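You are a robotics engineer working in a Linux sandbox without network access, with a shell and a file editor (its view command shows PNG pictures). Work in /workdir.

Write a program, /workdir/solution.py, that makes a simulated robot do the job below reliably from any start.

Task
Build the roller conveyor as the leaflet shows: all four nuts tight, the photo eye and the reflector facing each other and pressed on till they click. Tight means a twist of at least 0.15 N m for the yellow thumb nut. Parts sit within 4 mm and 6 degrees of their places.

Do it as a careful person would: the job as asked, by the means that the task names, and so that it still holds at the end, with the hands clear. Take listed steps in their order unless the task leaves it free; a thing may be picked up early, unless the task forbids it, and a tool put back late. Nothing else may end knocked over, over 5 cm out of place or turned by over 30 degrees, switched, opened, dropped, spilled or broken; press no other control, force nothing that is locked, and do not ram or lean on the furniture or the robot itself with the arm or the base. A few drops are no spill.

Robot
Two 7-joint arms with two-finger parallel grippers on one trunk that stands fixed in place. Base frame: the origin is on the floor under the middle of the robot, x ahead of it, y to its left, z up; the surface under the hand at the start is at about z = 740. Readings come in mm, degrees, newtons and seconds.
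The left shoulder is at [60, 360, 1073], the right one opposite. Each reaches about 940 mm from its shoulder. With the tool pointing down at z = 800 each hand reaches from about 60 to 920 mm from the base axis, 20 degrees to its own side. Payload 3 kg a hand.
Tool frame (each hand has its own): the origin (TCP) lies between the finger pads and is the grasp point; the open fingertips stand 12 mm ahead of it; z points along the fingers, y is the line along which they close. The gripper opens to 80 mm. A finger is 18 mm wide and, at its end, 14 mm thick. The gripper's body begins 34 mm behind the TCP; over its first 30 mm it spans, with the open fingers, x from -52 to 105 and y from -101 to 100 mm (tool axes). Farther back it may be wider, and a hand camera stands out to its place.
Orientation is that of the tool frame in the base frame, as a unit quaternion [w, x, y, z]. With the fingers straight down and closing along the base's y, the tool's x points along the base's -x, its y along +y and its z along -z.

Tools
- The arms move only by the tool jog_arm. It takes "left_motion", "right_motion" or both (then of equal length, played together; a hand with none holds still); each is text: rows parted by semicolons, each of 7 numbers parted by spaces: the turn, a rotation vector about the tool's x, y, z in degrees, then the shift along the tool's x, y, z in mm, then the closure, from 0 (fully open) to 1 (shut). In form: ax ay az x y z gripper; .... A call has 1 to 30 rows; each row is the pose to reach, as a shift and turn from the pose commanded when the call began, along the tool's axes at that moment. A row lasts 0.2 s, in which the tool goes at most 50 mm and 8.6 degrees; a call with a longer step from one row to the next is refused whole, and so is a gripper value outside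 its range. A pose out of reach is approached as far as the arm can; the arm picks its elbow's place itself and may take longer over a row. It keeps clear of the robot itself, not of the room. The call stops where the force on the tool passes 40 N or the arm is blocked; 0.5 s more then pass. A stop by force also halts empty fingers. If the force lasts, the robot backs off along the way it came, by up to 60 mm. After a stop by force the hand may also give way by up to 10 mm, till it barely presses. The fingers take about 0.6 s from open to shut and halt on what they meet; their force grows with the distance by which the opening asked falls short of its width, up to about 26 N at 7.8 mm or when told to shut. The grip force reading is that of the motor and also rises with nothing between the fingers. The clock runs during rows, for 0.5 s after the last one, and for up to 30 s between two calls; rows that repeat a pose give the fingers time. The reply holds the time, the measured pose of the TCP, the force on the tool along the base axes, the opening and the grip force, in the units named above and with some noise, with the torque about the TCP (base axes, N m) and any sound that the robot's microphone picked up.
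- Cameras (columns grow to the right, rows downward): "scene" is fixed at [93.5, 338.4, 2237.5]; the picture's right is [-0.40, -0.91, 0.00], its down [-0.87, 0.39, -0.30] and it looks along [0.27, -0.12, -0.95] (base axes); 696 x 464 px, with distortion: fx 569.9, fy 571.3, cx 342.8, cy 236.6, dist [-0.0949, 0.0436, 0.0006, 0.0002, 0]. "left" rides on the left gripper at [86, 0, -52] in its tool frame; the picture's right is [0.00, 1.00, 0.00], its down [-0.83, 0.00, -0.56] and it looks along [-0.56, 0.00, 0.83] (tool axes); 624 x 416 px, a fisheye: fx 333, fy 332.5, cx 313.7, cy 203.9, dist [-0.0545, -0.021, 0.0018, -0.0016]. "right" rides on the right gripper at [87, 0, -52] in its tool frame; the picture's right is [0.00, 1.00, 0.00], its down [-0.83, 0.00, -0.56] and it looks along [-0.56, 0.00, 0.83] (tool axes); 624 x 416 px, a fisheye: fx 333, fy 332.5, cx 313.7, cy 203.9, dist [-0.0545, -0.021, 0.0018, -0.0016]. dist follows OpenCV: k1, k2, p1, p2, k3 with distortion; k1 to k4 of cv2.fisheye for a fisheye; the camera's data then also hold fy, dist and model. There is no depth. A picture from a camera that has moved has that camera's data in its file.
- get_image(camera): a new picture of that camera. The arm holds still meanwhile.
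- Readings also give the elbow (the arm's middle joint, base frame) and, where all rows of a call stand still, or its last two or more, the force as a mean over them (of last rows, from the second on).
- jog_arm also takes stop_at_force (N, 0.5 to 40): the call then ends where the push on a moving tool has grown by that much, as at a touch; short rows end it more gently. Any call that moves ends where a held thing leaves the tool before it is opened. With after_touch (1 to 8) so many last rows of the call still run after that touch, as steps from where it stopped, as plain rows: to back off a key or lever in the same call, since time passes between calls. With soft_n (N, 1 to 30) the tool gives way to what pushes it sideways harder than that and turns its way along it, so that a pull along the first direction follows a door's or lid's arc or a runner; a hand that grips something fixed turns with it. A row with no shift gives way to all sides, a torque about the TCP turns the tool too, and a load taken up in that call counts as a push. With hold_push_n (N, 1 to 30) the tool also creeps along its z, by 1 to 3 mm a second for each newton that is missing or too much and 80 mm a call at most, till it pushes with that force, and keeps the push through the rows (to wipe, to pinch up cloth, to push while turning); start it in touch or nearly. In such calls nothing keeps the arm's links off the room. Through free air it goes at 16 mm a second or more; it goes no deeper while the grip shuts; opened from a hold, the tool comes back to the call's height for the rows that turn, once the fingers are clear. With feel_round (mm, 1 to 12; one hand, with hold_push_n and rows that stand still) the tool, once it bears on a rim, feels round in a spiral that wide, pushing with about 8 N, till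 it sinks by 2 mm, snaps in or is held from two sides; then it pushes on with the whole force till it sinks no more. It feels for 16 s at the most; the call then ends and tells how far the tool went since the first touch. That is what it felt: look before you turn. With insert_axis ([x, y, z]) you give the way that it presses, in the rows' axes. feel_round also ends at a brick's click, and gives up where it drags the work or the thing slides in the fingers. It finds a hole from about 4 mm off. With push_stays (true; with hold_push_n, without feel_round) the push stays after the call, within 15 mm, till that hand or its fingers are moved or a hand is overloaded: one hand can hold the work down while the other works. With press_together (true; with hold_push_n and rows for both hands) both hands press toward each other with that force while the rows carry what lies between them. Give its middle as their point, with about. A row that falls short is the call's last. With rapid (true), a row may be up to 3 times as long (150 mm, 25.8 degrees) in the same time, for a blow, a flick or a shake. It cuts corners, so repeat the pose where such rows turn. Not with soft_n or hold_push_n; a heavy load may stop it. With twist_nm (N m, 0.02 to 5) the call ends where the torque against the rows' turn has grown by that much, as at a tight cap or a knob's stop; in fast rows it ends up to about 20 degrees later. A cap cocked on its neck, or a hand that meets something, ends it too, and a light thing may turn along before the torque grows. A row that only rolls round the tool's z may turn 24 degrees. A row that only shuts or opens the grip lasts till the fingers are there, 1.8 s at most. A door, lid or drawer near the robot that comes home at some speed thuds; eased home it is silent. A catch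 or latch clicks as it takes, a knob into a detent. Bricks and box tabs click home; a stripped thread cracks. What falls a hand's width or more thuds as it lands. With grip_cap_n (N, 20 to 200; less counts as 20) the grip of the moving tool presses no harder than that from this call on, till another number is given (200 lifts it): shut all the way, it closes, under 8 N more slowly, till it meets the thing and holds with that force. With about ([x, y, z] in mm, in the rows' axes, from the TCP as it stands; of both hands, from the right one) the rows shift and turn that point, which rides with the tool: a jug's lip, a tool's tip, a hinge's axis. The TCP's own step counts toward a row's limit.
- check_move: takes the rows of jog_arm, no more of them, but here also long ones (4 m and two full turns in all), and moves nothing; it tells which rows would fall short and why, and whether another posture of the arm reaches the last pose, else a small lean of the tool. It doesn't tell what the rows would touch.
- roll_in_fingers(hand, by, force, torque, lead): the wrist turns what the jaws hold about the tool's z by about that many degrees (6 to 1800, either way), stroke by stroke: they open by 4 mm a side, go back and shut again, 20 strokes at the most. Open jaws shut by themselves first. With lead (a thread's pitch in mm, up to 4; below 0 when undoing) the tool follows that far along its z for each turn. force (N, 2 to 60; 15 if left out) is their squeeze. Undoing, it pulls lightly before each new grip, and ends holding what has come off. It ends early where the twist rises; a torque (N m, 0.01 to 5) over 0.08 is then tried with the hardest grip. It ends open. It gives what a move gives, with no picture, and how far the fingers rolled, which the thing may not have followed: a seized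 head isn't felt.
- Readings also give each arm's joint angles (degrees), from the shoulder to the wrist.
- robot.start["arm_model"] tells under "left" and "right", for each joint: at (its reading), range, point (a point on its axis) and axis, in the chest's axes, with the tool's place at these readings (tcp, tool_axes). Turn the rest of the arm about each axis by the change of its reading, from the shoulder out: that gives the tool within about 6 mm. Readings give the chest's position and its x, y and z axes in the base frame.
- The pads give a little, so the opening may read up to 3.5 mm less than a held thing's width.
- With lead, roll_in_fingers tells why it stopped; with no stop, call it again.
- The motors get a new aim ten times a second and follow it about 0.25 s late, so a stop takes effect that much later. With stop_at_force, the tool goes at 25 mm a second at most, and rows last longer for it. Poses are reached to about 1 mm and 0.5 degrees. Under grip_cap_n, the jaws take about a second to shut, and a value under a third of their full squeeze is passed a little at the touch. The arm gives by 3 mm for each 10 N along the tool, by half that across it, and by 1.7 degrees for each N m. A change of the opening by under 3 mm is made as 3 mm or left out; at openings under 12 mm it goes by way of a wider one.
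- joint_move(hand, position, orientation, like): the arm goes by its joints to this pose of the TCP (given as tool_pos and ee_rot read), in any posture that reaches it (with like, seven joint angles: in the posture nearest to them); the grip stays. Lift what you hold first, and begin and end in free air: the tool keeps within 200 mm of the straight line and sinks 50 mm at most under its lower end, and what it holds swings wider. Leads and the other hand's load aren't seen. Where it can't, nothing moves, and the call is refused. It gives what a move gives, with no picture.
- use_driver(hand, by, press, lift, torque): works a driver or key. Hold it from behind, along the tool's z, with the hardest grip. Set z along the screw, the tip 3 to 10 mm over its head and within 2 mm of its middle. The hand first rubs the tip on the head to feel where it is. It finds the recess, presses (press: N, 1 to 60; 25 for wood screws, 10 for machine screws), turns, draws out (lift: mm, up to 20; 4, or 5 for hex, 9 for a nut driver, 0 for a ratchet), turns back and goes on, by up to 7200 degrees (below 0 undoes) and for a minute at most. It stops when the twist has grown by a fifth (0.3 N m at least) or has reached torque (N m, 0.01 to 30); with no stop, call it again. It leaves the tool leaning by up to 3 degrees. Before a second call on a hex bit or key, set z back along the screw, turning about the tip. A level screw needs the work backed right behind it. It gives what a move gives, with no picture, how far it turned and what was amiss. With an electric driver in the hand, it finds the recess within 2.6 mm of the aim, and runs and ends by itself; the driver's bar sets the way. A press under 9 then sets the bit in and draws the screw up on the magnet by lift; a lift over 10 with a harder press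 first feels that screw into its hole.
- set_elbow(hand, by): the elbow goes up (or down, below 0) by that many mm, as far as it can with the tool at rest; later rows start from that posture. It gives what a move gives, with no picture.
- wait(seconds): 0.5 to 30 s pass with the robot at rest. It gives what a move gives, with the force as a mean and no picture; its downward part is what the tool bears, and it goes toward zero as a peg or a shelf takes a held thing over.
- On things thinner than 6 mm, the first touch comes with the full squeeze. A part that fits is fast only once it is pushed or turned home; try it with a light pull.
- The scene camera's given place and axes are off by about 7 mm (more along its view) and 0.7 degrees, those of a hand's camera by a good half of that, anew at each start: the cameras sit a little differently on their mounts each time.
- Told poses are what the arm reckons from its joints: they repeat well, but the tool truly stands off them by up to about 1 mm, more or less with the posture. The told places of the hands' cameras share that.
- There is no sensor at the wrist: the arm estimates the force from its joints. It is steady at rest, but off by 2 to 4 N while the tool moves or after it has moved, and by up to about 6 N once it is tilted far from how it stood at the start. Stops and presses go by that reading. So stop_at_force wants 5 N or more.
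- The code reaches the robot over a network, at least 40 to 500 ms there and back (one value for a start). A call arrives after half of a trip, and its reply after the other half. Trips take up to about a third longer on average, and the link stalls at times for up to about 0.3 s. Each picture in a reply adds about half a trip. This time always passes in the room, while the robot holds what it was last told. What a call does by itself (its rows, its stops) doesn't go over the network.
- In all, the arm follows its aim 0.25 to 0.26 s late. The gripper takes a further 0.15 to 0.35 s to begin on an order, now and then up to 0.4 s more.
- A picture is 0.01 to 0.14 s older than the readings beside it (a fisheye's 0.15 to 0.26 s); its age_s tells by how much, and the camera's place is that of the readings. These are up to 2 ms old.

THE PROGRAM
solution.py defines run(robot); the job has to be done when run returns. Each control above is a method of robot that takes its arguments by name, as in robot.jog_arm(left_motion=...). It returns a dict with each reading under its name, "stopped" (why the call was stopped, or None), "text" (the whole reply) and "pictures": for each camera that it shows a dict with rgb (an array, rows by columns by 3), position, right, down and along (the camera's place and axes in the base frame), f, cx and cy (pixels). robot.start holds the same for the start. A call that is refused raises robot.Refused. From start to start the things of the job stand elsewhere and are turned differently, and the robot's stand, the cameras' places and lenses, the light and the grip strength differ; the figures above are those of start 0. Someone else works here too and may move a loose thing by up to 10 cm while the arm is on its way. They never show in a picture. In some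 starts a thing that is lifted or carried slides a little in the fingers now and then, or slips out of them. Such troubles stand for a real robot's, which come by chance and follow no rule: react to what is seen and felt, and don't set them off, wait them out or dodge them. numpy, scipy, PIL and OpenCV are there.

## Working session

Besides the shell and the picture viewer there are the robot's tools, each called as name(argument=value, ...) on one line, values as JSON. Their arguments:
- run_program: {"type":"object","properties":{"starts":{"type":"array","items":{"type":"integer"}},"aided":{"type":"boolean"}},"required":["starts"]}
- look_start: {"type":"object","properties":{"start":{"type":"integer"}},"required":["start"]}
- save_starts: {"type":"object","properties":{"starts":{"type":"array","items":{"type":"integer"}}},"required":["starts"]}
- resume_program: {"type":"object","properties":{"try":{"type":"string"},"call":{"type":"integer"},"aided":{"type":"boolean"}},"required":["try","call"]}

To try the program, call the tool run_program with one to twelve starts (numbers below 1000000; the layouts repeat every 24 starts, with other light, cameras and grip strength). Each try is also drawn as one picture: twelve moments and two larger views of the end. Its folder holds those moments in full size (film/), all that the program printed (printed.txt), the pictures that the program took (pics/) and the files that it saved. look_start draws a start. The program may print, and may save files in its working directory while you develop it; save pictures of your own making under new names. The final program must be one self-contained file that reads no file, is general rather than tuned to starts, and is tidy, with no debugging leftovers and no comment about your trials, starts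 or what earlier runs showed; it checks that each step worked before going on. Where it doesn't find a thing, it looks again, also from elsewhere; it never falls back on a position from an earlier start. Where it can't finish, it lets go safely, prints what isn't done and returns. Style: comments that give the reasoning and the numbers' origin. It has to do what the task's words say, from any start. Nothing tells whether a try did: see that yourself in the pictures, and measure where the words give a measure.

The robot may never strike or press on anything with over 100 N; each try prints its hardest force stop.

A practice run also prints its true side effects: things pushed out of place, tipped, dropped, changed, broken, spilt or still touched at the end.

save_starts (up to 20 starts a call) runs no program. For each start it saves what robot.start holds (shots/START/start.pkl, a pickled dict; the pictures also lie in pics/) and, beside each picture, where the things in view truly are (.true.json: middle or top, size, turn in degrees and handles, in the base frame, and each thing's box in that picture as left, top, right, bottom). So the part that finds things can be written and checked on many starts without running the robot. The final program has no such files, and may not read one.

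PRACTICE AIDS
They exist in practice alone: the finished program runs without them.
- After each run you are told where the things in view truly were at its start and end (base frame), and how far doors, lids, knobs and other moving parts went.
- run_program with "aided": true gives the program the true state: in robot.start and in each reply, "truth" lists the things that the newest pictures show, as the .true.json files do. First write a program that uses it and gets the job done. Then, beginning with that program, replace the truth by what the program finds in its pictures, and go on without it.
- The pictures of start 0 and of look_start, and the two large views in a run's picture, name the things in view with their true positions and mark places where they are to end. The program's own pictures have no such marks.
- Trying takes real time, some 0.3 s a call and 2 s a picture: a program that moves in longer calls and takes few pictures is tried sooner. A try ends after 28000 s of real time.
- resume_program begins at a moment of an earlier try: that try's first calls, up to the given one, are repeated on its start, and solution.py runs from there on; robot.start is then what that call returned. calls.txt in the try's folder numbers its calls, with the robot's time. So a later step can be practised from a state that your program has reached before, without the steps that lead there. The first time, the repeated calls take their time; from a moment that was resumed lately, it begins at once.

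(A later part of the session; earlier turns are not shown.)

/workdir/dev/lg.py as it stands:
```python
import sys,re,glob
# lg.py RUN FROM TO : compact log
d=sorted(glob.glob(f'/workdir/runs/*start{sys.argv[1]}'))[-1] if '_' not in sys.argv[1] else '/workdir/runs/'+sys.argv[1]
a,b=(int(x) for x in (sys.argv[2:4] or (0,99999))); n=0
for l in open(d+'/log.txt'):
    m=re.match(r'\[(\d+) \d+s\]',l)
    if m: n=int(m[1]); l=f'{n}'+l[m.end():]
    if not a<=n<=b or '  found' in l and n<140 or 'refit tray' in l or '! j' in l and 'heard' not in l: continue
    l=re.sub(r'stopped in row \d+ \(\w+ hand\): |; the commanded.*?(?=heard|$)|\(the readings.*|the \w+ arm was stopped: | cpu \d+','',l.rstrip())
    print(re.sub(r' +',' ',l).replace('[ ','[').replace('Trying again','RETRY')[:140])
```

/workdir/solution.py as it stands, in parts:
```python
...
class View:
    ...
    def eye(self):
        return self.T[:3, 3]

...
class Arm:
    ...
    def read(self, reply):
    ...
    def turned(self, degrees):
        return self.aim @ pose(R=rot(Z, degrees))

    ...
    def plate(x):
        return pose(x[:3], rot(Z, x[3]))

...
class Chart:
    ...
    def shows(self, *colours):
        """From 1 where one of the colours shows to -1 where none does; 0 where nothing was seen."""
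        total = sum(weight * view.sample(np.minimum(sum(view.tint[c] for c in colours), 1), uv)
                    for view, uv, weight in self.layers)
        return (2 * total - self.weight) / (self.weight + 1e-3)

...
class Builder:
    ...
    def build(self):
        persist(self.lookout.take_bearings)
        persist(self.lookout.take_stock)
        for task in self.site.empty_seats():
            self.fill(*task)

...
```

```bash
cd /workdir; sed -n 30,90p src/10_geometry.py; cat src/20_camera.py src/30_kin.py; cat dev/build.py
```

```text
def nudge(v):
    """The pose of a shift v[:3] (mm) with a rotation vector v[3:] (degrees)."""
    return pose(v[:3], rot(v[3:6], 1))


def inv(T):
    return pose(-T[:3, :3].T @ T[:3, 3], T[:3, :3].T)


def apply(T, points):
    return np.asarray(points, float) @ T[:3, :3].T + T[:3, 3]


def shifted(T, d):
    return pose(T[:3, 3] + d, T[:3, :3])


def raised(T, level):
    return shifted(T, max(level - T[2, 3], 0) * Z)


def apart(A, B):
    """How far two poses lie apart, in mm and in degrees."""
    return norm(A[:3, 3] - B[:3, 3]), norm(turn_vector(A[:3, :3] @ B[:3, :3].T))


def heading(v):
    return np.degrees(np.arctan2(v[1], v[0]))


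def wrap(degrees, period=360):
    return (degrees + period / 2) % period - period / 2


def norm(v):
    return np.linalg.norm(v, axis=-1)


def hand_down(yaw=0.0, pitch=0.0):
    """Fingers down with the camera looking toward `yaw`; `pitch` swings the fingers that way too."""
    return rot(Z, yaw) @ rot(Y, -pitch) @ np.diag([-1.0, 1.0, -1.0])


def lean(T):
    """How many degrees the fingers of a hand pose (or of many) are off straight down."""
    return np.degrees(np.arccos(np.clip(-T[..., 2, 2], -1, 1)))


def level_frame(T):
    """Upright axes at a thing, with x along whichever of its own axes lies flattest."""
    return pose(T[:3, 3], rot(Z, heading(T[:3, 0] if abs(T[2, 0]) < 0.8 else T[:3, 2])))


def unit(v):
    return v / np.maximum(norm(v), 1e-9)[..., None]
class View:
    """A picture with its lens; T carries the camera's axes (right, down, along) into the base frame."""

    def __init__(self, picture):
        self.rgb = np.ascontiguousarray(picture["rgb"][..., :3])
        u, _, vt = np.linalg.svd(np.array([picture[k] for k in ("right", "down", "along")], float).T)
        self.told = pose(picture["position"], u @ vt)
        self.T = self.told.copy()
        self.focal = np.array([picture["f"], picture.get("fy", picture["f"])], float)
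        self.centre = np.array([picture["cx"], picture["cy"]], float)
        self.dist = np.array(picture["dist"], float)
        self.size = np.array(self.rgb.shape[1::-1])
        self.tool, self.opening = np.eye(4), 80.0       # the hand's pose and opening tell what it hides
        self.neutral = None

    @cached_property
    def tint(self):
        return tints(self.rgb, self.neutral)

    @cached_property
    def smooth(self):
        return cv2.GaussianBlur(self.rgb.astype(np.float32), (0, 0), 0.6)

    @property
    def eye(self):
        return self.T[:3, 3]

    def bend(self, angle):
        k, a2 = self.dist, angle * angle
        return 1 + a2 * (k[0] + a2 * (k[1] + a2 * (k[2] + a2 * k[3])))

    def project(self, points, T=None):
        T = self.T if T is None else T
        q = (np.asarray(points, float) - T[:3, 3]) @ T[:3, :3]
        r = np.maximum(np.hypot(q[..., 0], q[..., 1]), 1e-9)
        angle = np.arctan2(r, q[..., 2])
        inside = np.minimum(angle, 1.2)             # the lens polynomial folds back farther out
        scale = (inside * self.bend(inside) + angle - inside) / r
        return q[..., :2] * scale[..., None] * self.focal + self.centre

    def rays(self, uv):
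        d = (np.asarray(uv, float) - self.centre) / self.focal
        r = np.maximum(norm(d), 1e-9)
        angle = r
        for _ in range(12):
            angle = r / self.bend(np.minimum(angle, 1.2))
        q = np.concatenate([d * (np.sin(angle) / r)[..., None], np.cos(angle)[..., None]], -1)
        return q @ self.T[:3, :3].T

    def on_level(self, uv, z):
        d = self.rays(uv)
        return self.eye + d * ((z - self.eye[2]) / np.minimum(d[..., 2], -1e-6))[..., None]

    def inside(self, uv, margin=3):
        """Within the picture and within the lens's bright circle, which ends at about 0.98 rad."""
        return ((uv >= margin) & (uv <= self.size - 1 - margin)).all(-1) & (norm((uv - self.centre) / self.focal) < 0.93)

    def sees(self, points, screens=None):
        """Whether each point is in the picture, and behind neither the hand nor one of the boxes `screens`."""
        seen = self.inside(self.project(points))
        screens = hand_screens(self.opening).moved(self.tool) + (screens or Boxes())
        seen[seen] = ~screens.hide(self.eye, points[seen])
        return seen

    def sample(self, image, uv, smooth=cv2.INTER_LINEAR):
        flat = uv.astype(np.float32).reshape(-1, uv.shape[-2], 2)
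        out = cv2.remap(image, flat[..., 0], flat[..., 1], smooth, borderMode=cv2.BORDER_CONSTANT)
        return out.reshape(uv.shape[:-1] + image.shape[2:])


def sheet(T, xs, ys):
    """The points (x, y, 0) of the frame T as a raster: rows go with x, columns with y."""
    return T[:3, 3] + np.asarray(xs)[:, None, None] * T[:3, 0] + np.asarray(ys)[None, :, None] * T[:3, 1]


ANY, BENCH_BLUE, BLUE, PLAIN, GREY, WHITE, BLACK, YELLOW, RED, ORANGE, WOOD = range(11)


def shades(rgb):
    """Log red over green, log blue over green and log green: the first two don't change with the light."""
    r, g, b = np.log(cv2.GaussianBlur(rgb.astype(np.float32), (0, 0), 0.7) + 1).transpose(2, 0, 1)
    return np.stack([r - g, b - g, g], -1)


def camera_shade(views, plate):
    """How one camera renders things: its colour cast by the plate's bare metal, its brightness by the bench."""
    metal = sheet(plate, HOLE_X[1:] - PITCH / 2, HOLE_Y[1:] - PITCH / 2)
    ground = sheet(shifted(plate, -PLATE_LEVEL * Z), np.arange(-240, 90, 6.0), np.r_[-480:-200:6.0, 200:480:6.0])
    metal, ground = (np.median(np.vstack([v.sample(shades(v.rgb), v.project(points))[v.sees(points)] for v in views]), 0)
                     for points in (metal, ground))
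    return np.array([metal[0] + 0.05, metal[1], ground[2]], np.float32)     # the metal is a little less red than white


def tints(rgb, neutral):
    """For each pixel, how much it looks like each of the colours above, from 0 to 1.

    The bounds lie midway between the colours that the parts show. The bench, 0.19 less red and
    0.18 bluer than white, is the measure of lightness in each picture."""
    shade = shades(rgb) - neutral
    on_bench = (np.abs(shade[..., :2] - (-0.19, 0.18)) < 0.07).all(-1) & (shade[..., 2] > -1.2)
    light = shade[..., 2] - (np.median(shade[on_bench, 2]) if on_bench.sum() > 3000 else 0)
    redness = shade[..., 0]
    warmth = redness - shade[..., 1]
    hue = redness / np.maximum(warmth, 0.2)

    def above(value, bound, blur):
        return np.clip(0.5 + (value - bound) / blur, 0, 1)

    plain = above(warmth, -0.18, 0.16) * above(-warmth, -0.3, 0.2)
    warm = above(warmth, 0.45, 0.3)
    amber = above(hue, 0.25, 0.1) * above(-hue, -0.68, 0.15)
    return [0 * light, above(-warmth, 0.18, 0.16) * above(warmth, -0.68, 0.25), above(-warmth, 0.68, 0.25), plain,
            plain * above(light, -0.55, 0.3) * above(-light, -0.68, 0.2), plain * above(light, 0.35, 0.3),
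            plain * above(-light, 0.1, 0.4), warm * above(-hue, -0.25, 0.1), warm * above(hue, 0.68, 0.15),
            amber * above(redness, 0.41, 0.12), amber * above(warmth, 0.3, 0.2) * above(-redness, -0.52, 0.12)]
class Kinematics:
    """The arm's chain as robot.start describes it, for choosing postures and foreseeing reach."""

    def __init__(self, model, chest):
        self.at = np.array(model["at"], float)
        self.low, self.high = np.array(model["range"], float).T
        self.axis = np.array(model["axis"], float) @ chest[:3, :3].T
        self.axis /= norm(self.axis)[:, None]
        self.point = apply(chest, model["point"])
        u, _, vt = np.linalg.svd(np.array(model["tool_axes"], float).T)
        self.tool = chest @ pose(model["tcp"], u @ vt)
        self.shoulder = self.point[0]
        self.sense = np.sign(self.axis[0, 2])       # the left arm counts its turns mirrored
        self.cross = np.array([np.cross(np.eye(3), a) for a in self.axis])

    def forward(self, q):
        """For postures (n, 7): the tool's place and axes, and each joint's point and axis."""
        angle = np.radians(q - self.at)
        R, t = np.tile(np.eye(3), (len(q), 1, 1)), np.zeros((len(q), 3))
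        points, axes = [], []
        for j, K in enumerate(self.cross):
            points.append(R @ self.point[j] + t)
            axes.append(R @ self.axis[j])
            a = angle[:, j, None, None]
            R = R @ (np.eye(3) + np.sin(a) * K + (1 - np.cos(a)) * (K @ K))
            t = points[-1] - R @ self.point[j]
        return R @ self.tool[:3, 3] + t, R @ self.tool[:3, :3], np.stack(points, 1), np.stack(axes, 1)

    def poses(self, q):
        return np.array([pose(p, R) for p, R in zip(*self.forward(q)[:2])])

    def solve(self, T, seed=None):
        """Postures for the poses T (n, 4, 4) with the elbow upright, and whether each is reached."""
        p, R = T[:, :3, 3], T[:, :3, :3]
        if seed is None:
            out = p - self.shoulder
            azimuth = np.degrees(np.arctan2(out[:, 1], out[:, 0]))
            yaw = np.degrees(np.arctan2(-R[:, 0, 1], R[:, 1, 1]))
            middle = (self.low[6] + self.high[6]) / 2
            q = np.tile([0.0, 20, 0, 120, 0, 45, 0], (len(T), 1))
            q[:, 0] = self.sense * azimuth
            q[:, 6] = middle + wrap(self.sense * (azimuth - yaw) - middle)
        else:
            q = seed + np.zeros((len(T), 7))
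        low, high = self.low + 4, self.high - 4
        high[3] -= 4                                # a folded forearm would meet the upper arm
        low[3] += 22                                # a straight elbow leaves no reach to correct with
        for step in range(40):
            tp, tR, points, axes = self.forward(q)
            error = np.hstack([(p - tp) / 300, Rotation.from_matrix(R @ tR.transpose(0, 2, 1)).as_rotvec()])
            J = np.concatenate([np.cross(axes, tp[:, None] - points) / 300, axes], 2).transpose(0, 2, 1)
            # The spare freedom keeps joint 3 near zero, which holds the elbow over the arm, off the walls.
            weight = np.array([0, 0, 0.06, 0, 0.015, 0, 0]) * (1 if step < 30 else 0.05)
            H = J.transpose(0, 2, 1) @ J + np.diag(weight ** 2 + 1e-3)
            g = np.einsum("nij,ni->nj", J, error) - weight ** 2 * np.radians(q)
            pinned = ((q <= low) & (g < 0)) | ((q >= high) & (g > 0))
            H += pinned[:, :, None] * np.eye(7) * 1e3
            dq = np.degrees(np.linalg.solve(H, g[..., None])[..., 0])
            q = np.clip(q + dq * np.minimum(1, 20 / np.maximum(np.abs(dq).max(1, keepdims=True), 1e-9)), low, high)
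        return q, norm(error) < 0.004

    def strain(self, q):
        """A cost for postures near a limit or with a twisted wrist, where the robot swings the elbow far out."""
        slack = np.minimum(q - self.low - 22 * (np.arange(7) == 3), self.high - q)
        wrist = q[:, 6] - (self.low[6] + self.high[6]) / 2
        return ((np.maximum(30 - slack, 0) / 20) ** 2).sum(1) + (q[:, 2] / 25) ** 2 + (q[:, 4] / 60) ** 2 + (wrist / 300) ** 2

    def gap(self, q, obstacles):
        """How far the forearm and the wrist keep from the obstacles, as balls that are largest at the elbow."""
        p, R, points, _ = self.forward(q)
        forearm = points[:, 3, None] + np.linspace(0, 1, 6)[:, None] * (points[:, 4] - points[:, 3])[:, None]
        return (obstacles.gap(np.concatenate([forearm, (p - 215 * R[..., 2])[:, None]], 1)) - (130, 115, 90, 65, 65, 65, 65)).min(1)
import glob,sys
mode=sys.argv[1] if len(sys.argv)>1 else 'final'
s='\n\n'.join(open(f).read().strip('\n')+'\n' for f in sorted(glob.glob('/workdir/src/[0-9]*.py')))
if mode!='final':
    s="import os\nos.environ['OMP_NUM_THREADS']=os.environ['OPENBLAS_NUM_THREADS']='1'\n"+s+f"\nMODE={mode!r}\nRESUME={(sys.argv[2],int(sys.argv[3])) if len(sys.argv)>3 else None!r}\n"+open('/workdir/dev/trace.py').read()
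if mode.endswith('.py'): s+='\n'+open(mode).read()
compile(s,'solution.py','exec')
open('/workdir/solution.py','w').write(s); print(len(s.split('\n')),'lines')
```

```bash
cd /workdir; cat > src/00_about.py <<'E'
"""Builds the roller conveyor as its leaflet shows.

How it goes about it:
1. It finds the frame by the hole grid of its plate. The grid also serves as a gauge for the two hand
   cameras, which sit a little differently on their mounts each time.
2. It reads from the leaflet which slots take the blue rollers and which post takes the reflector.
3. It goes over the bench and fits a model of each part to the pictures.
4. It mounts the parts in the leaflet's order: blue rollers, grey rollers, guide rails, thumb nuts,
   end stop, reflector, photo eye. A part that is hemmed in or lies the wrong way is first pushed
   free, set aside or turned. Each part is looked at anew before it is gripped, sighted in the
   fingers over its seat, and checked there by sight, and by its twist or click.
5. After any surprise it puts down what it holds, looks again and plans anew.

Lengths are in mm, angles in degrees, forces in N. A pose is a 4 x 4 matrix, in the base frame
unless said otherwise.
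"""
E
python - <<'E'
s=open('/workdir/dev/build.py').read()
s=s.replace("if mode!='final':","s=s.replace('\"\"\"\\n\\n\\nfrom collections','\"\"\"\\nfrom collections',1)\nif mode!='final':",1)
open('/workdir/dev/build.py','w').write(s)
E
python dev/build.py; sed -n 12,22p solution.py; awk 'length>130' solution.py | cut -c1-160; python - <<'E'
import ast,re
s=open('/workdir/solution.py').read(); t=ast.parse(s)
names=[n.name for n in ast.walk(t) if isinstance(n,(ast.FunctionDef,ast.ClassDef))]+[x.id for n in t.body if isinstance(n,ast.Assign) for tt in n.targets for x in ast.walk(tt) if isinstance(x,ast.Name)]+[a.asname or a.name for n in t.body if isinstance(n,(ast.Import,ast.ImportFrom)) for a in n.names]
print([n for n in names if len(re.findall(r'\b'+n+r'\b',s))<2])
E
python dev/build.py full
```

```text
2172 lines
5. After any surprise it puts down what it holds, looks again and plans anew.

Lengths are in mm, angles in degrees, forces in N. A pose is a 4 x 4 matrix, in the base frame
unless said otherwise.
"""
from collections import Counter, namedtuple
from contextlib import contextmanager, suppress
from functools import cache, cached_property
from itertools import islice, product

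import numpy as np
        return (obstacles.gap(np.concatenate([forearm, (p - 215 * R[..., 2])[:, None]], 1)) - (130, 115, 90, 65, 65, 65, 65)).min(1)
        self.play([np.r_[np.zeros(6), self.closure]] * 2, hold_push_n=force, feel_round=3, insert_axis=(-self.aim[2, :3]).tolist())
        T, score = fit(kind.shape, T, views, [doubt, doubt, free, 0 if kind in ROLLERS else free, free, spin], axes, screens, trust)
            poses = np.array([kind.lying(site.plate[:3, :3] @ rot(Z, yaw) @ rest, *spot[:2]) for rest, yaw in product(rests, yaws)])
            move = cheapest([move] + [p for p in pushes if p and p.cost < self.worth(p.thing, p.thing.T, site.obstacles(p.thing), seat)])
                move = self.set_aside(thing) or self.free_by_pushing(thing, thing.T, site.obstacles(thing)) or self.make_room([thing])
            sides = np.array([shifted(P, share * (Q - P)[:3, 3]) for P, Q in ((up, start), (over, end)) for share in (0, 0.3, 0.6, 1)])
        left = Counter(kind.name for kind, _, _ in site.empty_seats()) if site.steps else {kind.name: kind.count for kind in PARTS}
['run', 'on_level', '__add__']
2298 lines
```

run_program(starts=[108,109,110,111,112,113,114,115,116,117,118,119])

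```text
start 108: the program did not end by itself; ended at 225 s after 128 calls; force stops 0; side effects: none; picture: runs/035_start108/film.png
truly, at the start (base frame, mm): grey roller middle [447.0, 442.0, 751.0], turned 175.0 degrees; grey roller middle [468.0, -468.0, 751.0], turned 112.0 degrees; grey roller middle [394.0, 248.0, 751.0], turned -46.0 degrees; grey roller middle [442.0, 14.0, 751.0], turned 0.0 degrees; grey roller middle [753.0, -320.0, 756.0], turned 78.0 degrees; blue roller middle [673.0, 437.0, 751.0], turned 18.0 degrees; grey roller middle [747.0, -490.0, 751.0], turned 84.0 degrees; blue roller middle [705.0, -378.0, 759.0], turned 86.0 degrees; white guide rail middle [378.0, -43.0, 748.0], turned -86.0 degrees; white guide rail middle [424.0, -31.0, 748.0], turned -89.0 degrees; red end stop middle [430.0, -347.0, 764.0], turned 29.0 degrees; yellow thumb nut middle [374.0, 142.0, 748.0], turned -175.0 degrees; yellow thumb nut middle [313.0, 195.0, 748.0], turned -75.0 degrees; yellow thumb nut middle [321.0, -60.0, 748.0], turned 168.0 degrees; yellow thumb nut middle [336.0, 353.0, 748.0], turned -146.0 degrees; black photo eye middle [427.0, -246.0, 752.0], turned -136.0 degrees
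truly, at the end (base frame, mm): grey roller middle [447.0, 442.0, 751.0], turned 175.0 degrees; grey roller middle [468.0, -468.0, 751.0], turned 112.0 degrees; grey roller middle [394.0, 248.0, 751.0], turned -46.0 degrees; grey roller middle [442.0, 14.0, 751.0], turned 0.0 degrees; grey roller middle [753.0, -320.0, 756.0], turned 78.0 degrees; blue roller middle [673.0, 437.0, 751.0], turned 18.0 degrees; grey roller middle [747.0, -490.0, 751.0], turned 84.0 degrees; blue roller middle [705.0, -378.0, 759.0], turned 86.0 degrees; white guide rail middle [378.0, -43.0, 748.0], turned -86.0 degrees; white guide rail middle [424.0, -31.0, 748.0], turned -89.0 degrees; red end stop middle [430.0, -347.0, 764.0], turned 29.0 degrees; yellow thumb nut middle [374.0, 142.0, 748.0], turned -175.0 degrees; yellow thumb nut middle [313.0, 195.0, 748.0], turned -75.0 degrees; yellow thumb nut middle [321.0, -60.0, 748.0], turned 168.0 degrees; yellow thumb nut middle [336.0, 353.0, 748.0], turned -146.0 degrees; black photo eye middle [427.0, -246.0, 752.0], turned -136.0 degrees

start 109: the program ran to its end; ended at 1688 s after 736 calls; force stops 0; side effects: none; picture: runs/035_start109/film.png
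truly, at the start (base frame, mm): grey roller middle [785.0, 321.0, 751.0], turned 8.0 degrees; grey roller middle [816.0, -499.0, 751.0], turned 100.0 degrees; grey roller middle [687.0, 375.0, 759.0], turned 4.0 degrees; grey roller middle [437.0, 320.0, 751.0], turned 10.0 degrees; grey roller middle [828.0, -342.0, 751.0], turned -32.0 degrees; blue roller middle [527.0, 356.0, 751.0], turned 122.0 degrees; grey roller middle [573.0, -399.0, 751.0], turned -104.0 degrees; blue roller middle [533.0, -181.0, 751.0], turned -97.0 degrees; white guide rail middle [445.0, 13.0, 748.0], turned 99.0 degrees; white guide rail middle [538.0, 58.0, 748.0], turned 93.0 degrees; red end stop middle [518.0, -280.0, 764.0], turned 162.0 degrees; yellow thumb nut middle [555.0, 468.0, 748.0], turned -67.0 degrees; yellow thumb nut middle [494.0, 243.0, 748.0], turned 143.0 degrees; yellow thumb nut middle [619.0, 411.0, 748.0], turned -38.0 degrees; yellow thumb nut middle [430.0, 221.0, 748.0], turned 17.0 degrees; black photo eye middle [592.0, -264.0, 752.0], turned -90.0 degrees
truly, at the end (base frame, mm): grey roller middle [666.0, -73.0, 802.0], turned 90.0 degrees; grey roller middle [665.0, 155.0, 802.0], turned 90.0 degrees; grey roller middle [666.0, 116.0, 802.0], turned 90.0 degrees; grey roller middle [666.0, 78.0, 802.0], turned 90.0 degrees; grey roller middle [665.0, 2.0, 802.0], turned -90.0 degrees; blue roller middle [665.0, -34.0, 802.0], turned 90.0 degrees; grey roller middle [666.0, 40.0, 802.0], turned -90.0 degrees; blue roller middle [665.0, -112.0, 802.0], turned -90.0 degrees; white guide rail middle [718.0, 22.0, 818.0], turned 90.0 degrees; white guide rail middle [613.0, 23.0, 818.0], turned 90.0 degrees; red end stop middle [665.0, -146.0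, 811.0], turned 90.0 degrees; yellow thumb nut middle [613.0, 136.0, 834.0], turned 177.0 degrees; yellow thumb nut middle [717.0, 136.0, 834.0], turned 93.0 degrees; yellow thumb nut middle [613.0, -92.0, 834.0], turned -161.0 degrees; yellow thumb nut middle [717.0, -92.0, 834.0], turned -30.0 degrees; black photo eye middle [582.0, -35.0, 837.0], turned -90.0 degrees
mounted 17 setbacks 0 [] | The conveyor is built. | [736 1688s] end cpu 76

start 110: the program ran to its end; ended at 1726 s after 757 calls; force stops 0; side effects: none; picture: runs/035_start110/film.png
truly, at the start (base frame, mm): grey roller middle [645.0, 435.0, 759.0], turned -90.0 degrees; grey roller middle [577.0, -420.0, 751.0], turned -78.0 degrees; grey roller middle [705.0, 286.0, 753.0], turned 0.0 degrees; grey roller middle [493.0, 301.0, 751.0], turned -1.0 degrees; grey roller middle [564.0, -337.0, 756.0], turned -92.0 degrees; blue roller middle [645.0, 391.0, 759.0], turned -90.0 degrees; grey roller middle [397.0, -308.0, 751.0], turned -64.0 degrees; blue roller middle [765.0, -327.0, 751.0], turned 10.0 degrees; white guide rail middle [426.0, 73.0, 748.0], turned -92.0 degrees; white guide rail middle [488.0, 72.0, 748.0], turned -83.0 degrees; red end stop middle [515.0, -241.0, 764.0], turned 38.0 degrees; yellow thumb nut middle [483.0, 433.0, 748.0], turned 24.0 degrees; yellow thumb nut middle [376.0, 143.0, 748.0], turned 2.0 degrees; yellow thumb nut middle [445.0, 345.0, 748.0], turned -27.0 degrees; yellow thumb nut middle [697.0, 533.0, 748.0], turned 164.0 degrees; black photo eye middle [447.0, -148.0, 752.0], turned 100.0 degrees
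truly, at the end (base frame, mm): grey roller middle [616.0, 128.0, 802.0], turned -90.0 degrees; grey roller middle [616.0, 91.0, 802.0], turned -90.0 degrees; grey roller middle [616.0, 166.0, 802.0], turned 90.0 degrees; grey roller middle [615.0, 53.0, 802.0], turned 90.0 degrees; grey roller middle [616.0, -23.0, 802.0], turned -90.0 degrees; blue roller middle [616.0, -62.0, 802.0], turned -90.0 degrees; grey roller middle [616.0, 205.0, 802.0], turned -90.0 degrees; blue roller middle [616.0, 16.0, 802.0], turned -90.0 degrees; white guide rail middle [668.0, 72.0, 818.0], turned -90.0 degrees; white guide rail middle [563.0, 72.0, 818.0], turned -90.0 degrees; red end stop middle [616.0, -96.0, 811.0], turned -90.0 degrees; yellow thumb nut middle [563.0, 186.0, 834.0], turned -91.0 degrees; yellow thumb nut middle [667.0, -42.0, 834.0], turned -55.0 degrees; yellow thumb nut middle [563.0, -42.0, 834.0], turned -73.0 degrees; yellow thumb nut middle [667.0, 186.0, 834.0], turned 39.0 degrees; black photo eye middle [532.0, 15.0, 837.0], turned -90.0 degrees
mounted 17 setbacks 1 [] | The conveyor is built. | [757 1726s] end cpu 78

start 111: the program ran to its end; ended at 2240 s after 873 calls; force stops 0; side effects: none; picture: runs/035_start111/film.png
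truly, at the start (base frame, mm): grey roller middle [885.0, 285.0, 751.0], turned 39.0 degrees; grey roller middle [552.0, -285.0, 751.0], turned -56.0 degrees; grey roller middle [773.0, 498.0, 751.0], turned -154.0 degrees; grey roller middle [668.0, 449.0, 751.0], turned 134.0 degrees; grey roller middle [540.0, -426.0, 751.0], turned 89.0 degrees; blue roller middle [564.0, 323.0, 751.0], turned 92.0 degrees; grey roller middle [883.0, -305.0, 751.0], turned 88.0 degrees; blue roller middle [795.0, -135.0, 751.0], turned -23.0 degrees; white guide rail middle [468.0, -39.0, 748.0], turned 93.0 degrees; white guide rail middle [550.0, 19.0, 748.0], turned -94.0 degrees; red end stop middle [458.0, -314.0, 764.0], turned 174.0 degrees; yellow thumb nut middle [456.0, 190.0, 748.0], turned 73.0 degrees; yellow thumb nut middle [471.0, 262.0, 748.0], turned -47.0 degrees; yellow thumb nut middle [533.0, 244.0, 748.0], turned -72.0 degrees; yellow thumb nut middle [803.0, 143.0, 748.0], turned 93.0 degrees; black photo eye middle [725.0, -471.0, 752.0], turned -134.0 degrees
truly, at the end (base frame, mm): grey roller middle [666.0, 116.0, 802.0], turned 90.0 degrees; grey roller middle [666.0, 3.0, 802.0], turned -90.0 degrees; grey roller middle [666.0, 78.0, 802.0], turned 90.0 degrees; grey roller middle [666.0, 40.0, 802.0], turned 90.0 degrees; grey roller middle [666.0, -74.0, 802.0], turned 90.0 degrees; blue roller middle [666.0, -34.0, 802.0], turned 90.0 degrees; grey roller middle [666.0, 156.0, 802.0], turned 90.0 degrees; blue roller middle [665.0, -112.0, 802.0], turned 90.0 degrees; white guide rail middle [717.0, 21.0, 818.0], turned 90.0 degrees; white guide rail middle [613.0, 22.0, 818.0], turned -90.0 degrees; red end stop middle [666.0, -146.0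, 811.0], turned 90.0 degrees; yellow thumb nut middle [717.0, -92.0, 834.0], turned 18.0 degrees; yellow thumb nut middle [613.0, 136.0, 834.0], turned -97.0 degrees; yellow thumb nut middle [717.0, 136.0, 834.0], turned -135.0 degrees; yellow thumb nut middle [613.0, -92.0, 834.0], turned 136.0 degrees; black photo eye middle [725.0, -471.0, 752.0], turned -134.0 degrees
mounted 16 setbacks 2 ['no reflector is to be seen'] | Not finished: no reflector is to be seen. Not mounted: 1 x photo eye | [873 2240s] end cpu 101

start 112: the program ran to its end; ended at 2110 s after 878 calls; force stops 0; side effects: none; picture: runs/035_start112/film.png
truly, at the start (base frame, mm): grey roller middle [727.0, 425.0, 751.0], turned 152.0 degrees; grey roller middle [695.0, -315.0, 759.0], turned -95.0 degrees; grey roller middle [641.0, 240.0, 759.0], turned -95.0 degrees; grey roller middle [637.0, 196.0, 759.0], turned -95.0 degrees; grey roller middle [482.0, -264.0, 751.0], turned -26.0 degrees; blue roller middle [412.0, 265.0, 751.0], turned -177.0 degrees; grey roller middle [490.0, -480.0, 751.0], turned -158.0 degrees; blue roller middle [636.0, -268.0, 756.0], turned -91.0 degrees; white guide rail middle [425.0, -45.0, 748.0], turned -90.0 degrees; white guide rail middle [511.0, -27.0, 748.0], turned -89.0 degrees; red end stop middle [486.0, -369.0, 764.0], turned -82.0 degrees; yellow thumb nut middle [734.0, -135.0, 748.0], turned 157.0 degrees; yellow thumb nut middle [819.0, 295.0, 748.0], turned 79.0 degrees; yellow thumb nut middle [449.0, 152.0, 748.0], turned -27.0 degrees; yellow thumb nut middle [739.0, 17.0, 748.0], turned -116.0 degrees; black photo eye middle [384.0, -246.0, 752.0], turned 60.0 degrees
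truly, at the end (base frame, mm): grey roller middle [616.0, -10.0, 802.0], turned -90.0 degrees; grey roller middle [616.0, 28.0, 802.0], turned -90.0 degrees; grey roller middle [615.0, 66.0, 802.0], turned -90.0 degrees; grey roller middle [616.0, 104.0, 802.0], turned -90.0 degrees; grey roller middle [616.0, -48.0, 802.0], turned -90.0 degrees; blue roller middle [614.0, -161.0, 802.0], turned 90.0 degrees; grey roller middle [615.0, -123.0, 802.0], turned 90.0 degrees; blue roller middle [615.0, -85.0, 802.0], turned -90.0 degrees; white guide rail middle [667.0, -28.0, 818.0], turned -90.0 degrees; white guide rail middle [562.0, -28.0, 818.0], turned -90.0 degrees; red end stop middle [616.0, -196.0, 811.0], turned -90.0 degrees; yellow thumb nut middle [667.0, -142.0, 834.0], turned 24.0 degrees; yellow thumb nut middle [563.0, 86.0, 834.0], turned -5.0 degrees; yellow thumb nut middle [667.0, 86.0, 834.0], turned -82.0 degrees; yellow thumb nut middle [563.0, -142.0, 834.0], turned 154.0 degrees; black photo eye middle [532.0, -85.0, 837.0], turned -90.0 degrees
mounted 17 setbacks 1 [] | The conveyor is built. | [878 2110s] end cpu 117

start 113: the program ran to its end; ended at 1780 s after 742 calls; force stops 0; side effects: none; picture: runs/035_start113/film.png
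truly, at the start (base frame, mm): grey roller middle [483.0, 443.0, 751.0], turned -35.0 degrees; grey roller middle [427.0, -374.0, 751.0], turned 66.0 degrees; grey roller middle [686.0, 476.0, 751.0], turned -96.0 degrees; grey roller middle [684.0, 213.0, 751.0], turned -64.0 degrees; grey roller middle [729.0, -344.0, 753.0], turned -91.0 degrees; blue roller middle [819.0, 367.0, 751.0], turned 2.0 degrees; grey roller middle [761.0, -172.0, 751.0], turned 179.0 degrees; blue roller middle [737.0, -439.0, 751.0], turned 158.0 degrees; white guide rail middle [425.0, 5.0, 748.0], turned -90.0 degrees; white guide rail middle [492.0, 153.0, 748.0], turned -88.0 degrees; red end stop middle [472.0, -232.0, 764.0], turned 165.0 degrees; yellow thumb nut middle [372.0, -148.0, 748.0], turned 132.0 degrees; yellow thumb nut middle [424.0, 215.0, 748.0], turned -87.0 degrees; yellow thumb nut middle [412.0, 357.0, 748.0], turned 173.0 degrees; yellow thumb nut middle [380.0, 159.0, 748.0], turned -63.0 degrees; black photo eye middle [638.0, -191.0, 752.0], turned 178.0 degrees
truly, at the end (base frame, mm): grey roller middle [616.0, 40.0, 802.0], turned -90.0 degrees; grey roller middle [616.0, 117.0, 802.0], turned 90.0 degrees; grey roller middle [616.0, 2.0, 802.0], turned -90.0 degrees; grey roller middle [615.0, 155.0, 802.0], turned -90.0 degrees; grey roller middle [616.0, -73.0, 802.0], turned -90.0 degrees; blue roller middle [616.0, -112.0, 802.0], turned 90.0 degrees; grey roller middle [616.0, 78.0, 802.0], turned 90.0 degrees; blue roller middle [616.0, -35.0, 802.0], turned 90.0 degrees; white guide rail middle [668.0, 21.0, 818.0], turned -90.0 degrees; white guide rail middle [563.0, 21.0, 818.0], turned -90.0 degrees; red end stop middle [615.0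, -145.0, 811.0], turned 90.0 degrees; yellow thumb nut middle [667.0, -92.0, 834.0], turned 67.0 degrees; yellow thumb nut middle [667.0, 136.0, 834.0], turned -125.0 degrees; yellow thumb nut middle [563.0, -92.0, 834.0], turned 45.0 degrees; yellow thumb nut middle [563.0, 136.0, 834.0], turned -106.0 degrees; black photo eye middle [532.0, -35.0, 837.0], turned -90.0 degrees
mounted 17 setbacks 1 [] | The conveyor is built. | [742 1780s] end cpu 74

start 114: the program ran to its end; ended at 1750 s after 786 calls; force stops 0; side effects: none; picture: runs/035_start114/film.png
truly, at the start (base frame, mm): grey roller middle [748.0, 413.0, 751.0], turned -104.0 degrees; grey roller middle [785.0, -310.0, 758.0], turned 91.0 degrees; grey roller middle [808.0, 186.0, 753.0], turned 167.0 degrees; grey roller middle [530.0, 324.0, 751.0], turned 115.0 degrees; grey roller middle [532.0, -345.0, 751.0], turned -167.0 degrees; blue roller middle [745.0, 291.0, 759.0], turned -90.0 degrees; grey roller middle [873.0, -475.0, 751.0], turned 68.0 degrees; blue roller middle [716.0, -418.0, 751.0], turned -33.0 degrees; white guide rail middle [521.0, -75.0, 748.0], turned -92.0 degrees; white guide rail middle [575.0, -75.0, 748.0], turned 96.0 degrees; red end stop middle [633.0, -293.0, 764.0], turned -81.0 degrees; yellow thumb nut middle [585.0, 122.0, 748.0], turned -7.0 degrees; yellow thumb nut middle [611.0, 189.0, 748.0], turned 163.0 degrees; yellow thumb nut middle [505.0, 164.0, 748.0], turned -29.0 degrees; yellow thumb nut middle [474.0, -21.0, 748.0], turned -20.0 degrees; black photo eye middle [757.0, -556.0, 752.0], turned 102.0 degrees
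truly, at the end (base frame, mm): grey roller middle [716.0, -48.0, 802.0], turned -90.0 degrees; grey roller middle [716.0, 105.0, 802.0], turned -90.0 degrees; grey roller middle [715.0, 66.0, 802.0], turned -90.0 degrees; grey roller middle [716.0, -10.0, 802.0], turned 90.0 degrees; grey roller middle [716.0, -123.0, 802.0], turned 90.0 degrees; blue roller middle [715.0, -161.0, 802.0], turned 90.0 degrees; grey roller middle [717.0, 28.0, 802.0], turned 90.0 degrees; blue roller middle [716.0, -86.0, 802.0], turned -90.0 degrees; white guide rail middle [768.0, -29.0, 818.0], turned -90.0 degrees; white guide rail middle [663.0, -28.0, 818.0], turned 90.0 degrees; red end stop middle [716.0, -196.0, 811.0], turned -90.0 degrees; yellow thumb nut middle [663.0, -142.0, 834.0], turned -132.0 degrees; yellow thumb nut middle [663.0, 86.0, 834.0], turned 120.0 degrees; yellow thumb nut middle [767.0, -142.0, 834.0], turned -73.0 degrees; yellow thumb nut middle [767.0, 86.0, 834.0], turned -62.0 degrees; black photo eye middle [632.0, -85.0, 837.0], turned -90.0 degrees
mounted 17 setbacks 2 [] | The conveyor is built. | [786 1750s] end cpu 84

start 115: the program ran to its end; ended at 1866 s after 758 calls; force stops 0; side effects: none; picture: runs/035_start115/film.png
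truly, at the start (base frame, mm): grey roller middle [552.0, 439.0, 751.0], turned -109.0 degrees; grey roller middle [440.0, -389.0, 751.0], turned 169.0 degrees; grey roller middle [470.0, 207.0, 751.0], turned 139.0 degrees; grey roller middle [701.0, 161.0, 751.0], turned -88.0 degrees; grey roller middle [710.0, -307.0, 759.0], turned -96.0 degrees; blue roller middle [667.0, 298.0, 759.0], turned -87.0 degrees; grey roller middle [604.0, -496.0, 751.0], turned 79.0 degrees; blue roller middle [624.0, -547.0, 751.0], turned -61.0 degrees; white guide rail middle [441.0, -116.0, 748.0], turned 98.0 degrees; white guide rail middle [530.0, -21.0, 748.0], turned -90.0 degrees; red end stop middle [531.0, -270.0, 764.0], turned 17.0 degrees; yellow thumb nut middle [779.0, -40.0, 748.0], turned 88.0 degrees; yellow thumb nut middle [509.0, 314.0, 748.0], turned -91.0 degrees; yellow thumb nut middle [795.0, 206.0, 748.0], turned 175.0 degrees; yellow thumb nut middle [458.0, 296.0, 748.0], turned -25.0 degrees; black photo eye middle [598.0, -359.0, 752.0], turned -66.0 degrees
truly, at the end (base frame, mm): grey roller middle [666.0, -47.0, 802.0], turned -90.0 degrees; grey roller middle [665.0, 28.0, 802.0], turned 90.0 degrees; grey roller middle [666.0, -10.0, 802.0], turned 90.0 degrees; grey roller middle [666.0, 105.0, 802.0], turned -90.0 degrees; grey roller middle [666.0, 66.0, 802.0], turned -90.0 degrees; blue roller middle [666.0, -85.0, 802.0], turned -90.0 degrees; grey roller middle [666.0, -123.0, 802.0], turned 90.0 degrees; blue roller middle [665.0, -161.0, 802.0], turned -90.0 degrees; white guide rail middle [717.0, -28.0, 818.0], turned 90.0 degrees; white guide rail middle [614.0, -28.0, 818.0], turned -90.0 degrees; red end stop middle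 [665.0, -196.0, 811.0], turned -90.0 degrees; yellow thumb nut middle [717.0, -142.0, 834.0], turned 146.0 degrees; yellow thumb nut middle [613.0, 86.0, 834.0], turned -141.0 degrees; yellow thumb nut middle [717.0, 86.0, 834.0], turned 122.0 degrees; yellow thumb nut middle [613.0, -142.0, 834.0], turned -79.0 degrees; black photo eye middle [582.0, -85.0, 837.0], turned -89.0 degrees
mounted 17 setbacks 0 [] | The conveyor is built. | [758 1866s] end cpu 91

start 116: the program ran to its end; ended at 1949 s after 774 calls; force stops 0; side effects: none; picture: runs/035_start116/film.png
truly, at the start (base frame, mm): grey roller middle [526.0, 429.0, 751.0], turned -86.0 degrees; grey roller middle [550.0, -524.0, 751.0], turned -102.0 degrees; grey roller middle [584.0, 244.0, 759.0], turned -91.0 degrees; grey roller middle [780.0, 326.0, 751.0], turned 45.0 degrees; grey roller middle [597.0, -273.0, 759.0], turned -86.0 degrees; blue roller middle [435.0, 172.0, 751.0], turned -168.0 degrees; grey roller middle [804.0, -270.0, 751.0], turned -9.0 degrees; blue roller middle [472.0, -413.0, 751.0], turned 1.0 degrees; white guide rail middle [320.0, 7.0, 748.0], turned -92.0 degrees; white guide rail middle [395.0, -114.0, 748.0], turned -88.0 degrees; red end stop middle [480.0, -267.0, 764.0], turned 28.0 degrees; yellow thumb nut middle [364.0, 195.0, 748.0], turned -8.0 degrees; yellow thumb nut middle [628.0, 433.0, 748.0], turned -83.0 degrees; yellow thumb nut middle [354.0, 293.0, 748.0], turned -78.0 degrees; yellow thumb nut middle [434.0, 287.0, 748.0], turned -66.0 degrees; black photo eye middle [352.0, -461.0, 752.0], turned 76.0 degrees
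truly, at the end (base frame, mm): grey roller middle [565.0, -123.0, 802.0], turned -90.0 degrees; grey roller middle [565.0, 29.0, 802.0], turned -90.0 degrees; grey roller middle [565.0, -9.0, 802.0], turned -90.0 degrees; grey roller middle [565.0, 67.0, 802.0], turned 90.0 degrees; grey roller middle [565.0, 104.0, 802.0], turned -90.0 degrees; blue roller middle [565.0, -84.0, 802.0], turned 90.0 degrees; grey roller middle [565.0, -47.0, 802.0], turned -90.0 degrees; blue roller middle [565.0, -162.0, 802.0], turned -90.0 degrees; white guide rail middle [617.0, -28.0, 818.0], turned -90.0 degrees; white guide rail middle [513.0, -28.0, 818.0], turned -90.0 degrees; red end stop middle [565.0, -196.0, 811.0], turned -90.0 degrees; yellow thumb nut middle [617.0, 86.0, 834.0], turned -61.0 degrees; yellow thumb nut middle [617.0, -142.0, 834.0], turned 131.0 degrees; yellow thumb nut middle [513.0, -142.0, 834.0], turned 142.0 degrees; yellow thumb nut middle [513.0, 86.0, 834.0], turned -124.0 degrees; black photo eye middle [482.0, -85.0, 837.0], turned -90.0 degrees
mounted 17 setbacks 2 [] | The conveyor is built. | [774 1949s] end cpu 92

start 117: the program ran to its end; ended at 2001 s after 792 calls; force stops 0; side effects: none; picture: runs/035_start117/film.png
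truly, at the start (base frame, mm): grey roller middle [510.0, 422.0, 751.0], turned -137.0 degrees; grey roller middle [439.0, -189.0, 751.0], turned 4.0 degrees; grey roller middle [635.0, 154.0, 751.0], turned -101.0 degrees; grey roller middle [655.0, 251.0, 759.0], turned -12.0 degrees; grey roller middle [380.0, -357.0, 751.0], turned -1.0 degrees; blue roller middle [505.0, 185.0, 751.0], turned 141.0 degrees; grey roller middle [760.0, -499.0, 751.0], turned -117.0 degrees; blue roller middle [618.0, -242.0, 751.0], turned 95.0 degrees; white guide rail middle [387.0, -77.0, 748.0], turned 89.0 degrees; white guide rail middle [488.0, -41.0, 748.0], turned -92.0 degrees; red end stop middle [494.0, -332.0, 764.0], turned -101.0 degrees; yellow thumb nut middle [857.0, 152.0, 748.0], turned 20.0 degrees; yellow thumb nut middle [381.0, 146.0, 748.0], turned -72.0 degrees; yellow thumb nut middle [411.0, 213.0, 748.0], turned 169.0 degrees; yellow thumb nut middle [646.0, 399.0, 748.0], turned -133.0 degrees; black photo eye middle [452.0, -409.0, 752.0], turned -5.0 degrees
truly, at the end (base frame, mm): grey roller middle [616.0, -48.0, 802.0], turned -90.0 degrees; grey roller middle [616.0, -10.0, 802.0], turned -90.0 degrees; grey roller middle [616.0, 105.0, 802.0], turned -90.0 degrees; grey roller middle [616.0, 66.0, 802.0], turned 90.0 degrees; grey roller middle [616.0, 29.0, 802.0], turned -90.0 degrees; blue roller middle [616.0, -84.0, 802.0], turned 90.0 degrees; grey roller middle [616.0, -124.0, 802.0], turned -90.0 degrees; blue roller middle [616.0, -162.0, 802.0], turned 90.0 degrees; white guide rail middle [667.0, -28.0, 818.0], turned 90.0 degrees; white guide rail middle [563.0, -29.0, 818.0], turned -90.0 degrees; red end stop middle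 [616.0, -196.0, 811.0], turned -90.0 degrees; yellow thumb nut middle [563.0, -142.0, 834.0], turned -49.0 degrees; yellow thumb nut middle [667.0, 86.0, 834.0], turned -126.0 degrees; yellow thumb nut middle [667.0, -142.0, 834.0], turned 123.0 degrees; yellow thumb nut middle [563.0, 86.0, 834.0], turned 113.0 degrees; black photo eye middle [532.0, -85.0, 837.0], turned -90.0 degrees
mounted 17 setbacks 0 [] | The conveyor is built. | [792 2001s] end cpu 91

start 118: the program ran to its end; ended at 2030 s after 782 calls; force stops 0; side effects: none; picture: runs/035_start118/film.png
truly, at the start (base frame, mm): grey roller middle [512.0, 377.0, 751.0], turned 171.0 degrees; grey roller middle [694.0, -458.0, 751.0], turned 72.0 degrees; grey roller middle [500.0, 66.0, 751.0], turned -177.0 degrees; grey roller middle [669.0, 234.0, 759.0], turned -102.0 degrees; grey roller middle [603.0, -289.0, 751.0], turned 24.0 degrees; blue roller middle [787.0, 450.0, 751.0], turned -76.0 degrees; grey roller middle [740.0, -365.0, 759.0], turned -85.0 degrees; blue roller middle [818.0, -289.0, 751.0], turned 80.0 degrees; white guide rail middle [423.0, -16.0, 748.0], turned -92.0 degrees; white guide rail middle [462.0, 111.0, 748.0], turned -91.0 degrees; red end stop middle [487.0, -248.0, 764.0], turned 117.0 degrees; yellow thumb nut middle [528.0, 256.0, 748.0], turned -30.0 degrees; yellow thumb nut middle [401.0, 272.0, 748.0], turned 137.0 degrees; yellow thumb nut middle [506.0, -80.0, 748.0], turned -178.0 degrees; yellow thumb nut middle [393.0, 164.0, 748.0], turned 57.0 degrees; black photo eye middle [369.0, -126.0, 752.0], turned 79.0 degrees
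truly, at the end (base frame, mm): grey roller middle [616.0, 41.0, 802.0], turned -90.0 degrees; grey roller middle [616.0, 3.0, 802.0], turned 90.0 degrees; grey roller middle [616.0, 155.0, 802.0], turned -90.0 degrees; grey roller middle [616.0, 116.0, 802.0], turned 90.0 degrees; grey roller middle [616.0, -74.0, 802.0], turned -90.0 degrees; blue roller middle [616.0, -34.0, 802.0], turned -90.0 degrees; grey roller middle [616.0, 79.0, 802.0], turned -90.0 degrees; blue roller middle [616.0, -112.0, 802.0], turned 90.0 degrees; white guide rail middle [668.0, 22.0, 818.0], turned -90.0 degrees; white guide rail middle [563.0, 22.0, 818.0], turned 90.0 degrees; red end stop middle [616.0, -145.0, 811.0], turned 90.0 degrees; yellow thumb nut middle [667.0, -92.0, 834.0], turned -78.0 degrees; yellow thumb nut middle [563.0, 136.0, 834.0], turned 79.0 degrees; yellow thumb nut middle [563.0, -92.0, 834.0], turned -130.0 degrees; yellow thumb nut middle [667.0, 136.0, 834.0], turned 9.0 degrees; black photo eye middle [532.0, -35.0, 837.0], turned -90.0 degrees
mounted 17 setbacks 0 [] | The conveyor is built. | [782 2030s] end cpu 82

start 119: the program ran to its end; ended at 1918 s after 743 calls; force stops 0; side effects: none; picture: runs/035_start119/film.png
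truly, at the start (base frame, mm): grey roller middle [641.0, 365.0, 759.0], turned -122.0 degrees; grey roller middle [624.0, -237.0, 759.0], turned -67.0 degrees; grey roller middle [594.0, 343.0, 759.0], turned -124.0 degrees; grey roller middle [569.0, 306.0, 759.0], turned -124.0 degrees; grey roller middle [474.0, -167.0, 751.0], turned 132.0 degrees; blue roller middle [704.0, 519.0, 751.0], turned -97.0 degrees; grey roller middle [513.0, -430.0, 751.0], turned 160.0 degrees; blue roller middle [669.0, -414.0, 751.0], turned -43.0 degrees; white guide rail middle [386.0, 172.0, 748.0], turned -90.0 degrees; white guide rail middle [436.0, 44.0, 748.0], turned -97.0 degrees; red end stop middle [356.0, -174.0, 764.0], turned -155.0 degrees; yellow thumb nut middle [377.0, -33.0, 748.0], turned -72.0 degrees; yellow thumb nut middle [431.0, 287.0, 748.0], turned -95.0 degrees; yellow thumb nut middle [334.0, 298.0, 748.0], turned -67.0 degrees; yellow thumb nut middle [450.0, 440.0, 748.0], turned 42.0 degrees; black photo eye middle [393.0, -291.0, 752.0], turned -41.0 degrees
truly, at the end (base frame, mm): grey roller middle [565.0, 129.0, 802.0], turned -90.0 degrees; grey roller middle [566.0, 90.0, 802.0], turned -90.0 degrees; grey roller middle [565.0, 166.0, 802.0], turned -90.0 degrees; grey roller middle [565.0, 205.0, 802.0], turned -90.0 degrees; grey roller middle [565.0, 52.0, 802.0], turned 90.0 degrees; blue roller middle [566.0, -61.0, 802.0], turned -90.0 degrees; grey roller middle [565.0, -24.0, 802.0], turned 90.0 degrees; blue roller middle [565.0, 15.0, 802.0], turned -90.0 degrees; white guide rail middle [617.0, 72.0, 818.0], turned -90.0 degrees; white guide rail middle [513.0, 72.0, 818.0], turned -90.0 degrees; red end stop middle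 [566.0, -96.0, 811.0], turned -90.0 degrees; yellow thumb nut middle [617.0, 186.0, 834.0], turned -116.0 degrees; yellow thumb nut middle [513.0, 186.0, 834.0], turned -150.0 degrees; yellow thumb nut middle [513.0, -42.0, 834.0], turned -159.0 degrees; yellow thumb nut middle [617.0, -42.0, 834.0], turned -90.0 degrees; black photo eye middle [482.0, 15.0, 837.0], turned -90.0 degrees
mounted 17 setbacks 0 [] | The conveyor is built. | [743 1918s] end cpu 85
```

```bash
cd /workdir; cat runs/035_start108/printed.txt | tail -20; tail -25 runs/035_start108/log.txt | cut -c1-200; tail -5 runs/035_start108/calls.txt; echo ======; python dev/lg.py 035_start111 600 900 | cut -c1-150 | grep -v "roll_in\|twist\|tight\|thumb nut"
```

```text
[21 35s] calib left [ 5.7  1.4  5.7  0.4  0.  -0.3] [ 0.   0.  -0.6] [565.9 -45.7 751.3]
[47 80s] calib right [-1.4 -4.4 -9.1 -0.6 -0.1 -0.3] [ 0.6 -0.3 -0.9] [565.9 -45.7 751.3]
[56 97s] bench [ 71.    3.  -11.3] [347. 599.   0.]
[113 188s]   found guide rail (379,-43,748) 94 up [0. 0. 1.] 0.89 
[113 188s]   found guide rail (425,-32,747) 91 up [0. 0. 1.] 0.80 
[113 188s]   found end stop (431,-347,764) 119 up [0. 0. 1.] 0.96 
[113 188s]   found reflector (547,-261,752) -150 up [-0.  1.  0.] 0.82 
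[113 188s]   found thumb nut (337,353,748) -0 up [0. 0. 1.] 0.87 
[113 188s]   found thumb nut (374,143,748) -0 up [0. 0. 1.] 0.94 
[113 188s]   found thumb nut (322,-60,748) -0 up [0. 0. 1.] 0.95 
[113 188s]   found thumb nut (314,196,748) -0 up [0. 0. 1.] 0.93 
[113 188s]   found blue roller (674,436,751) 108 up [-0.  0.  1.] 0.80 
[113 188s]   found blue roller (705,-379,759) 175 up [0. 0. 1.] 0.80 
[122 213s]   found grey roller (448,442,751) 84 up [-0. -0.  1.] 0.78 checked
[122 213s]   found grey roller (469,-469,751) 22 up [-0. -0.  1.] 0.74 
124 219.4 s wait
125 219.8 s get_image
126 223.3 s joint_move
127 224.7 s wait
128 225.1 s get_image
======
605 put down at (485,5,748)
614 load [0.4 0.2 0.2] [0. -0.2 0. ]
638 load [0.4 0.2 0.3] [0. -0.1 0. ]
644 insert True [-0.2 0.4 5.6] F [-1.3 2.7 1.8]
662 PICK right end stop (459,-315,764) -> (664,-146,812) lean 0 cost 0.5
680 load [-0.9 0.1 0.1] [-0. 0. 0.2]
682 insert True [0.7 0. -1. ] F [-1.5 -1.4 8.1]
687 seat end stop [1.3 -0. -1.4] [0.1 0.2 0.1] 0.96
687 PICK right reflector (414,-175,751) -> (750,-36,837) lean 45 cost 3.7
705 frame not registered
705 load [0.2 0.1 0. ] [-0. -0.1 0. ]
709 ! jog_arm the force on the tool changed by as much as was askedheard: snap
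709 insert True [-0.3 0.3 -0.9] F [-2.6 -2.8 -12.8] stop
RETRY: the right arm fell short: out of reach
768 missing {}
819 missing {}
871 missing {}
871 GIVEN UP no reflector is to be seen
Not finished: no reflector is to be seen. Not mounted: 1 x photo eye
873 end
```

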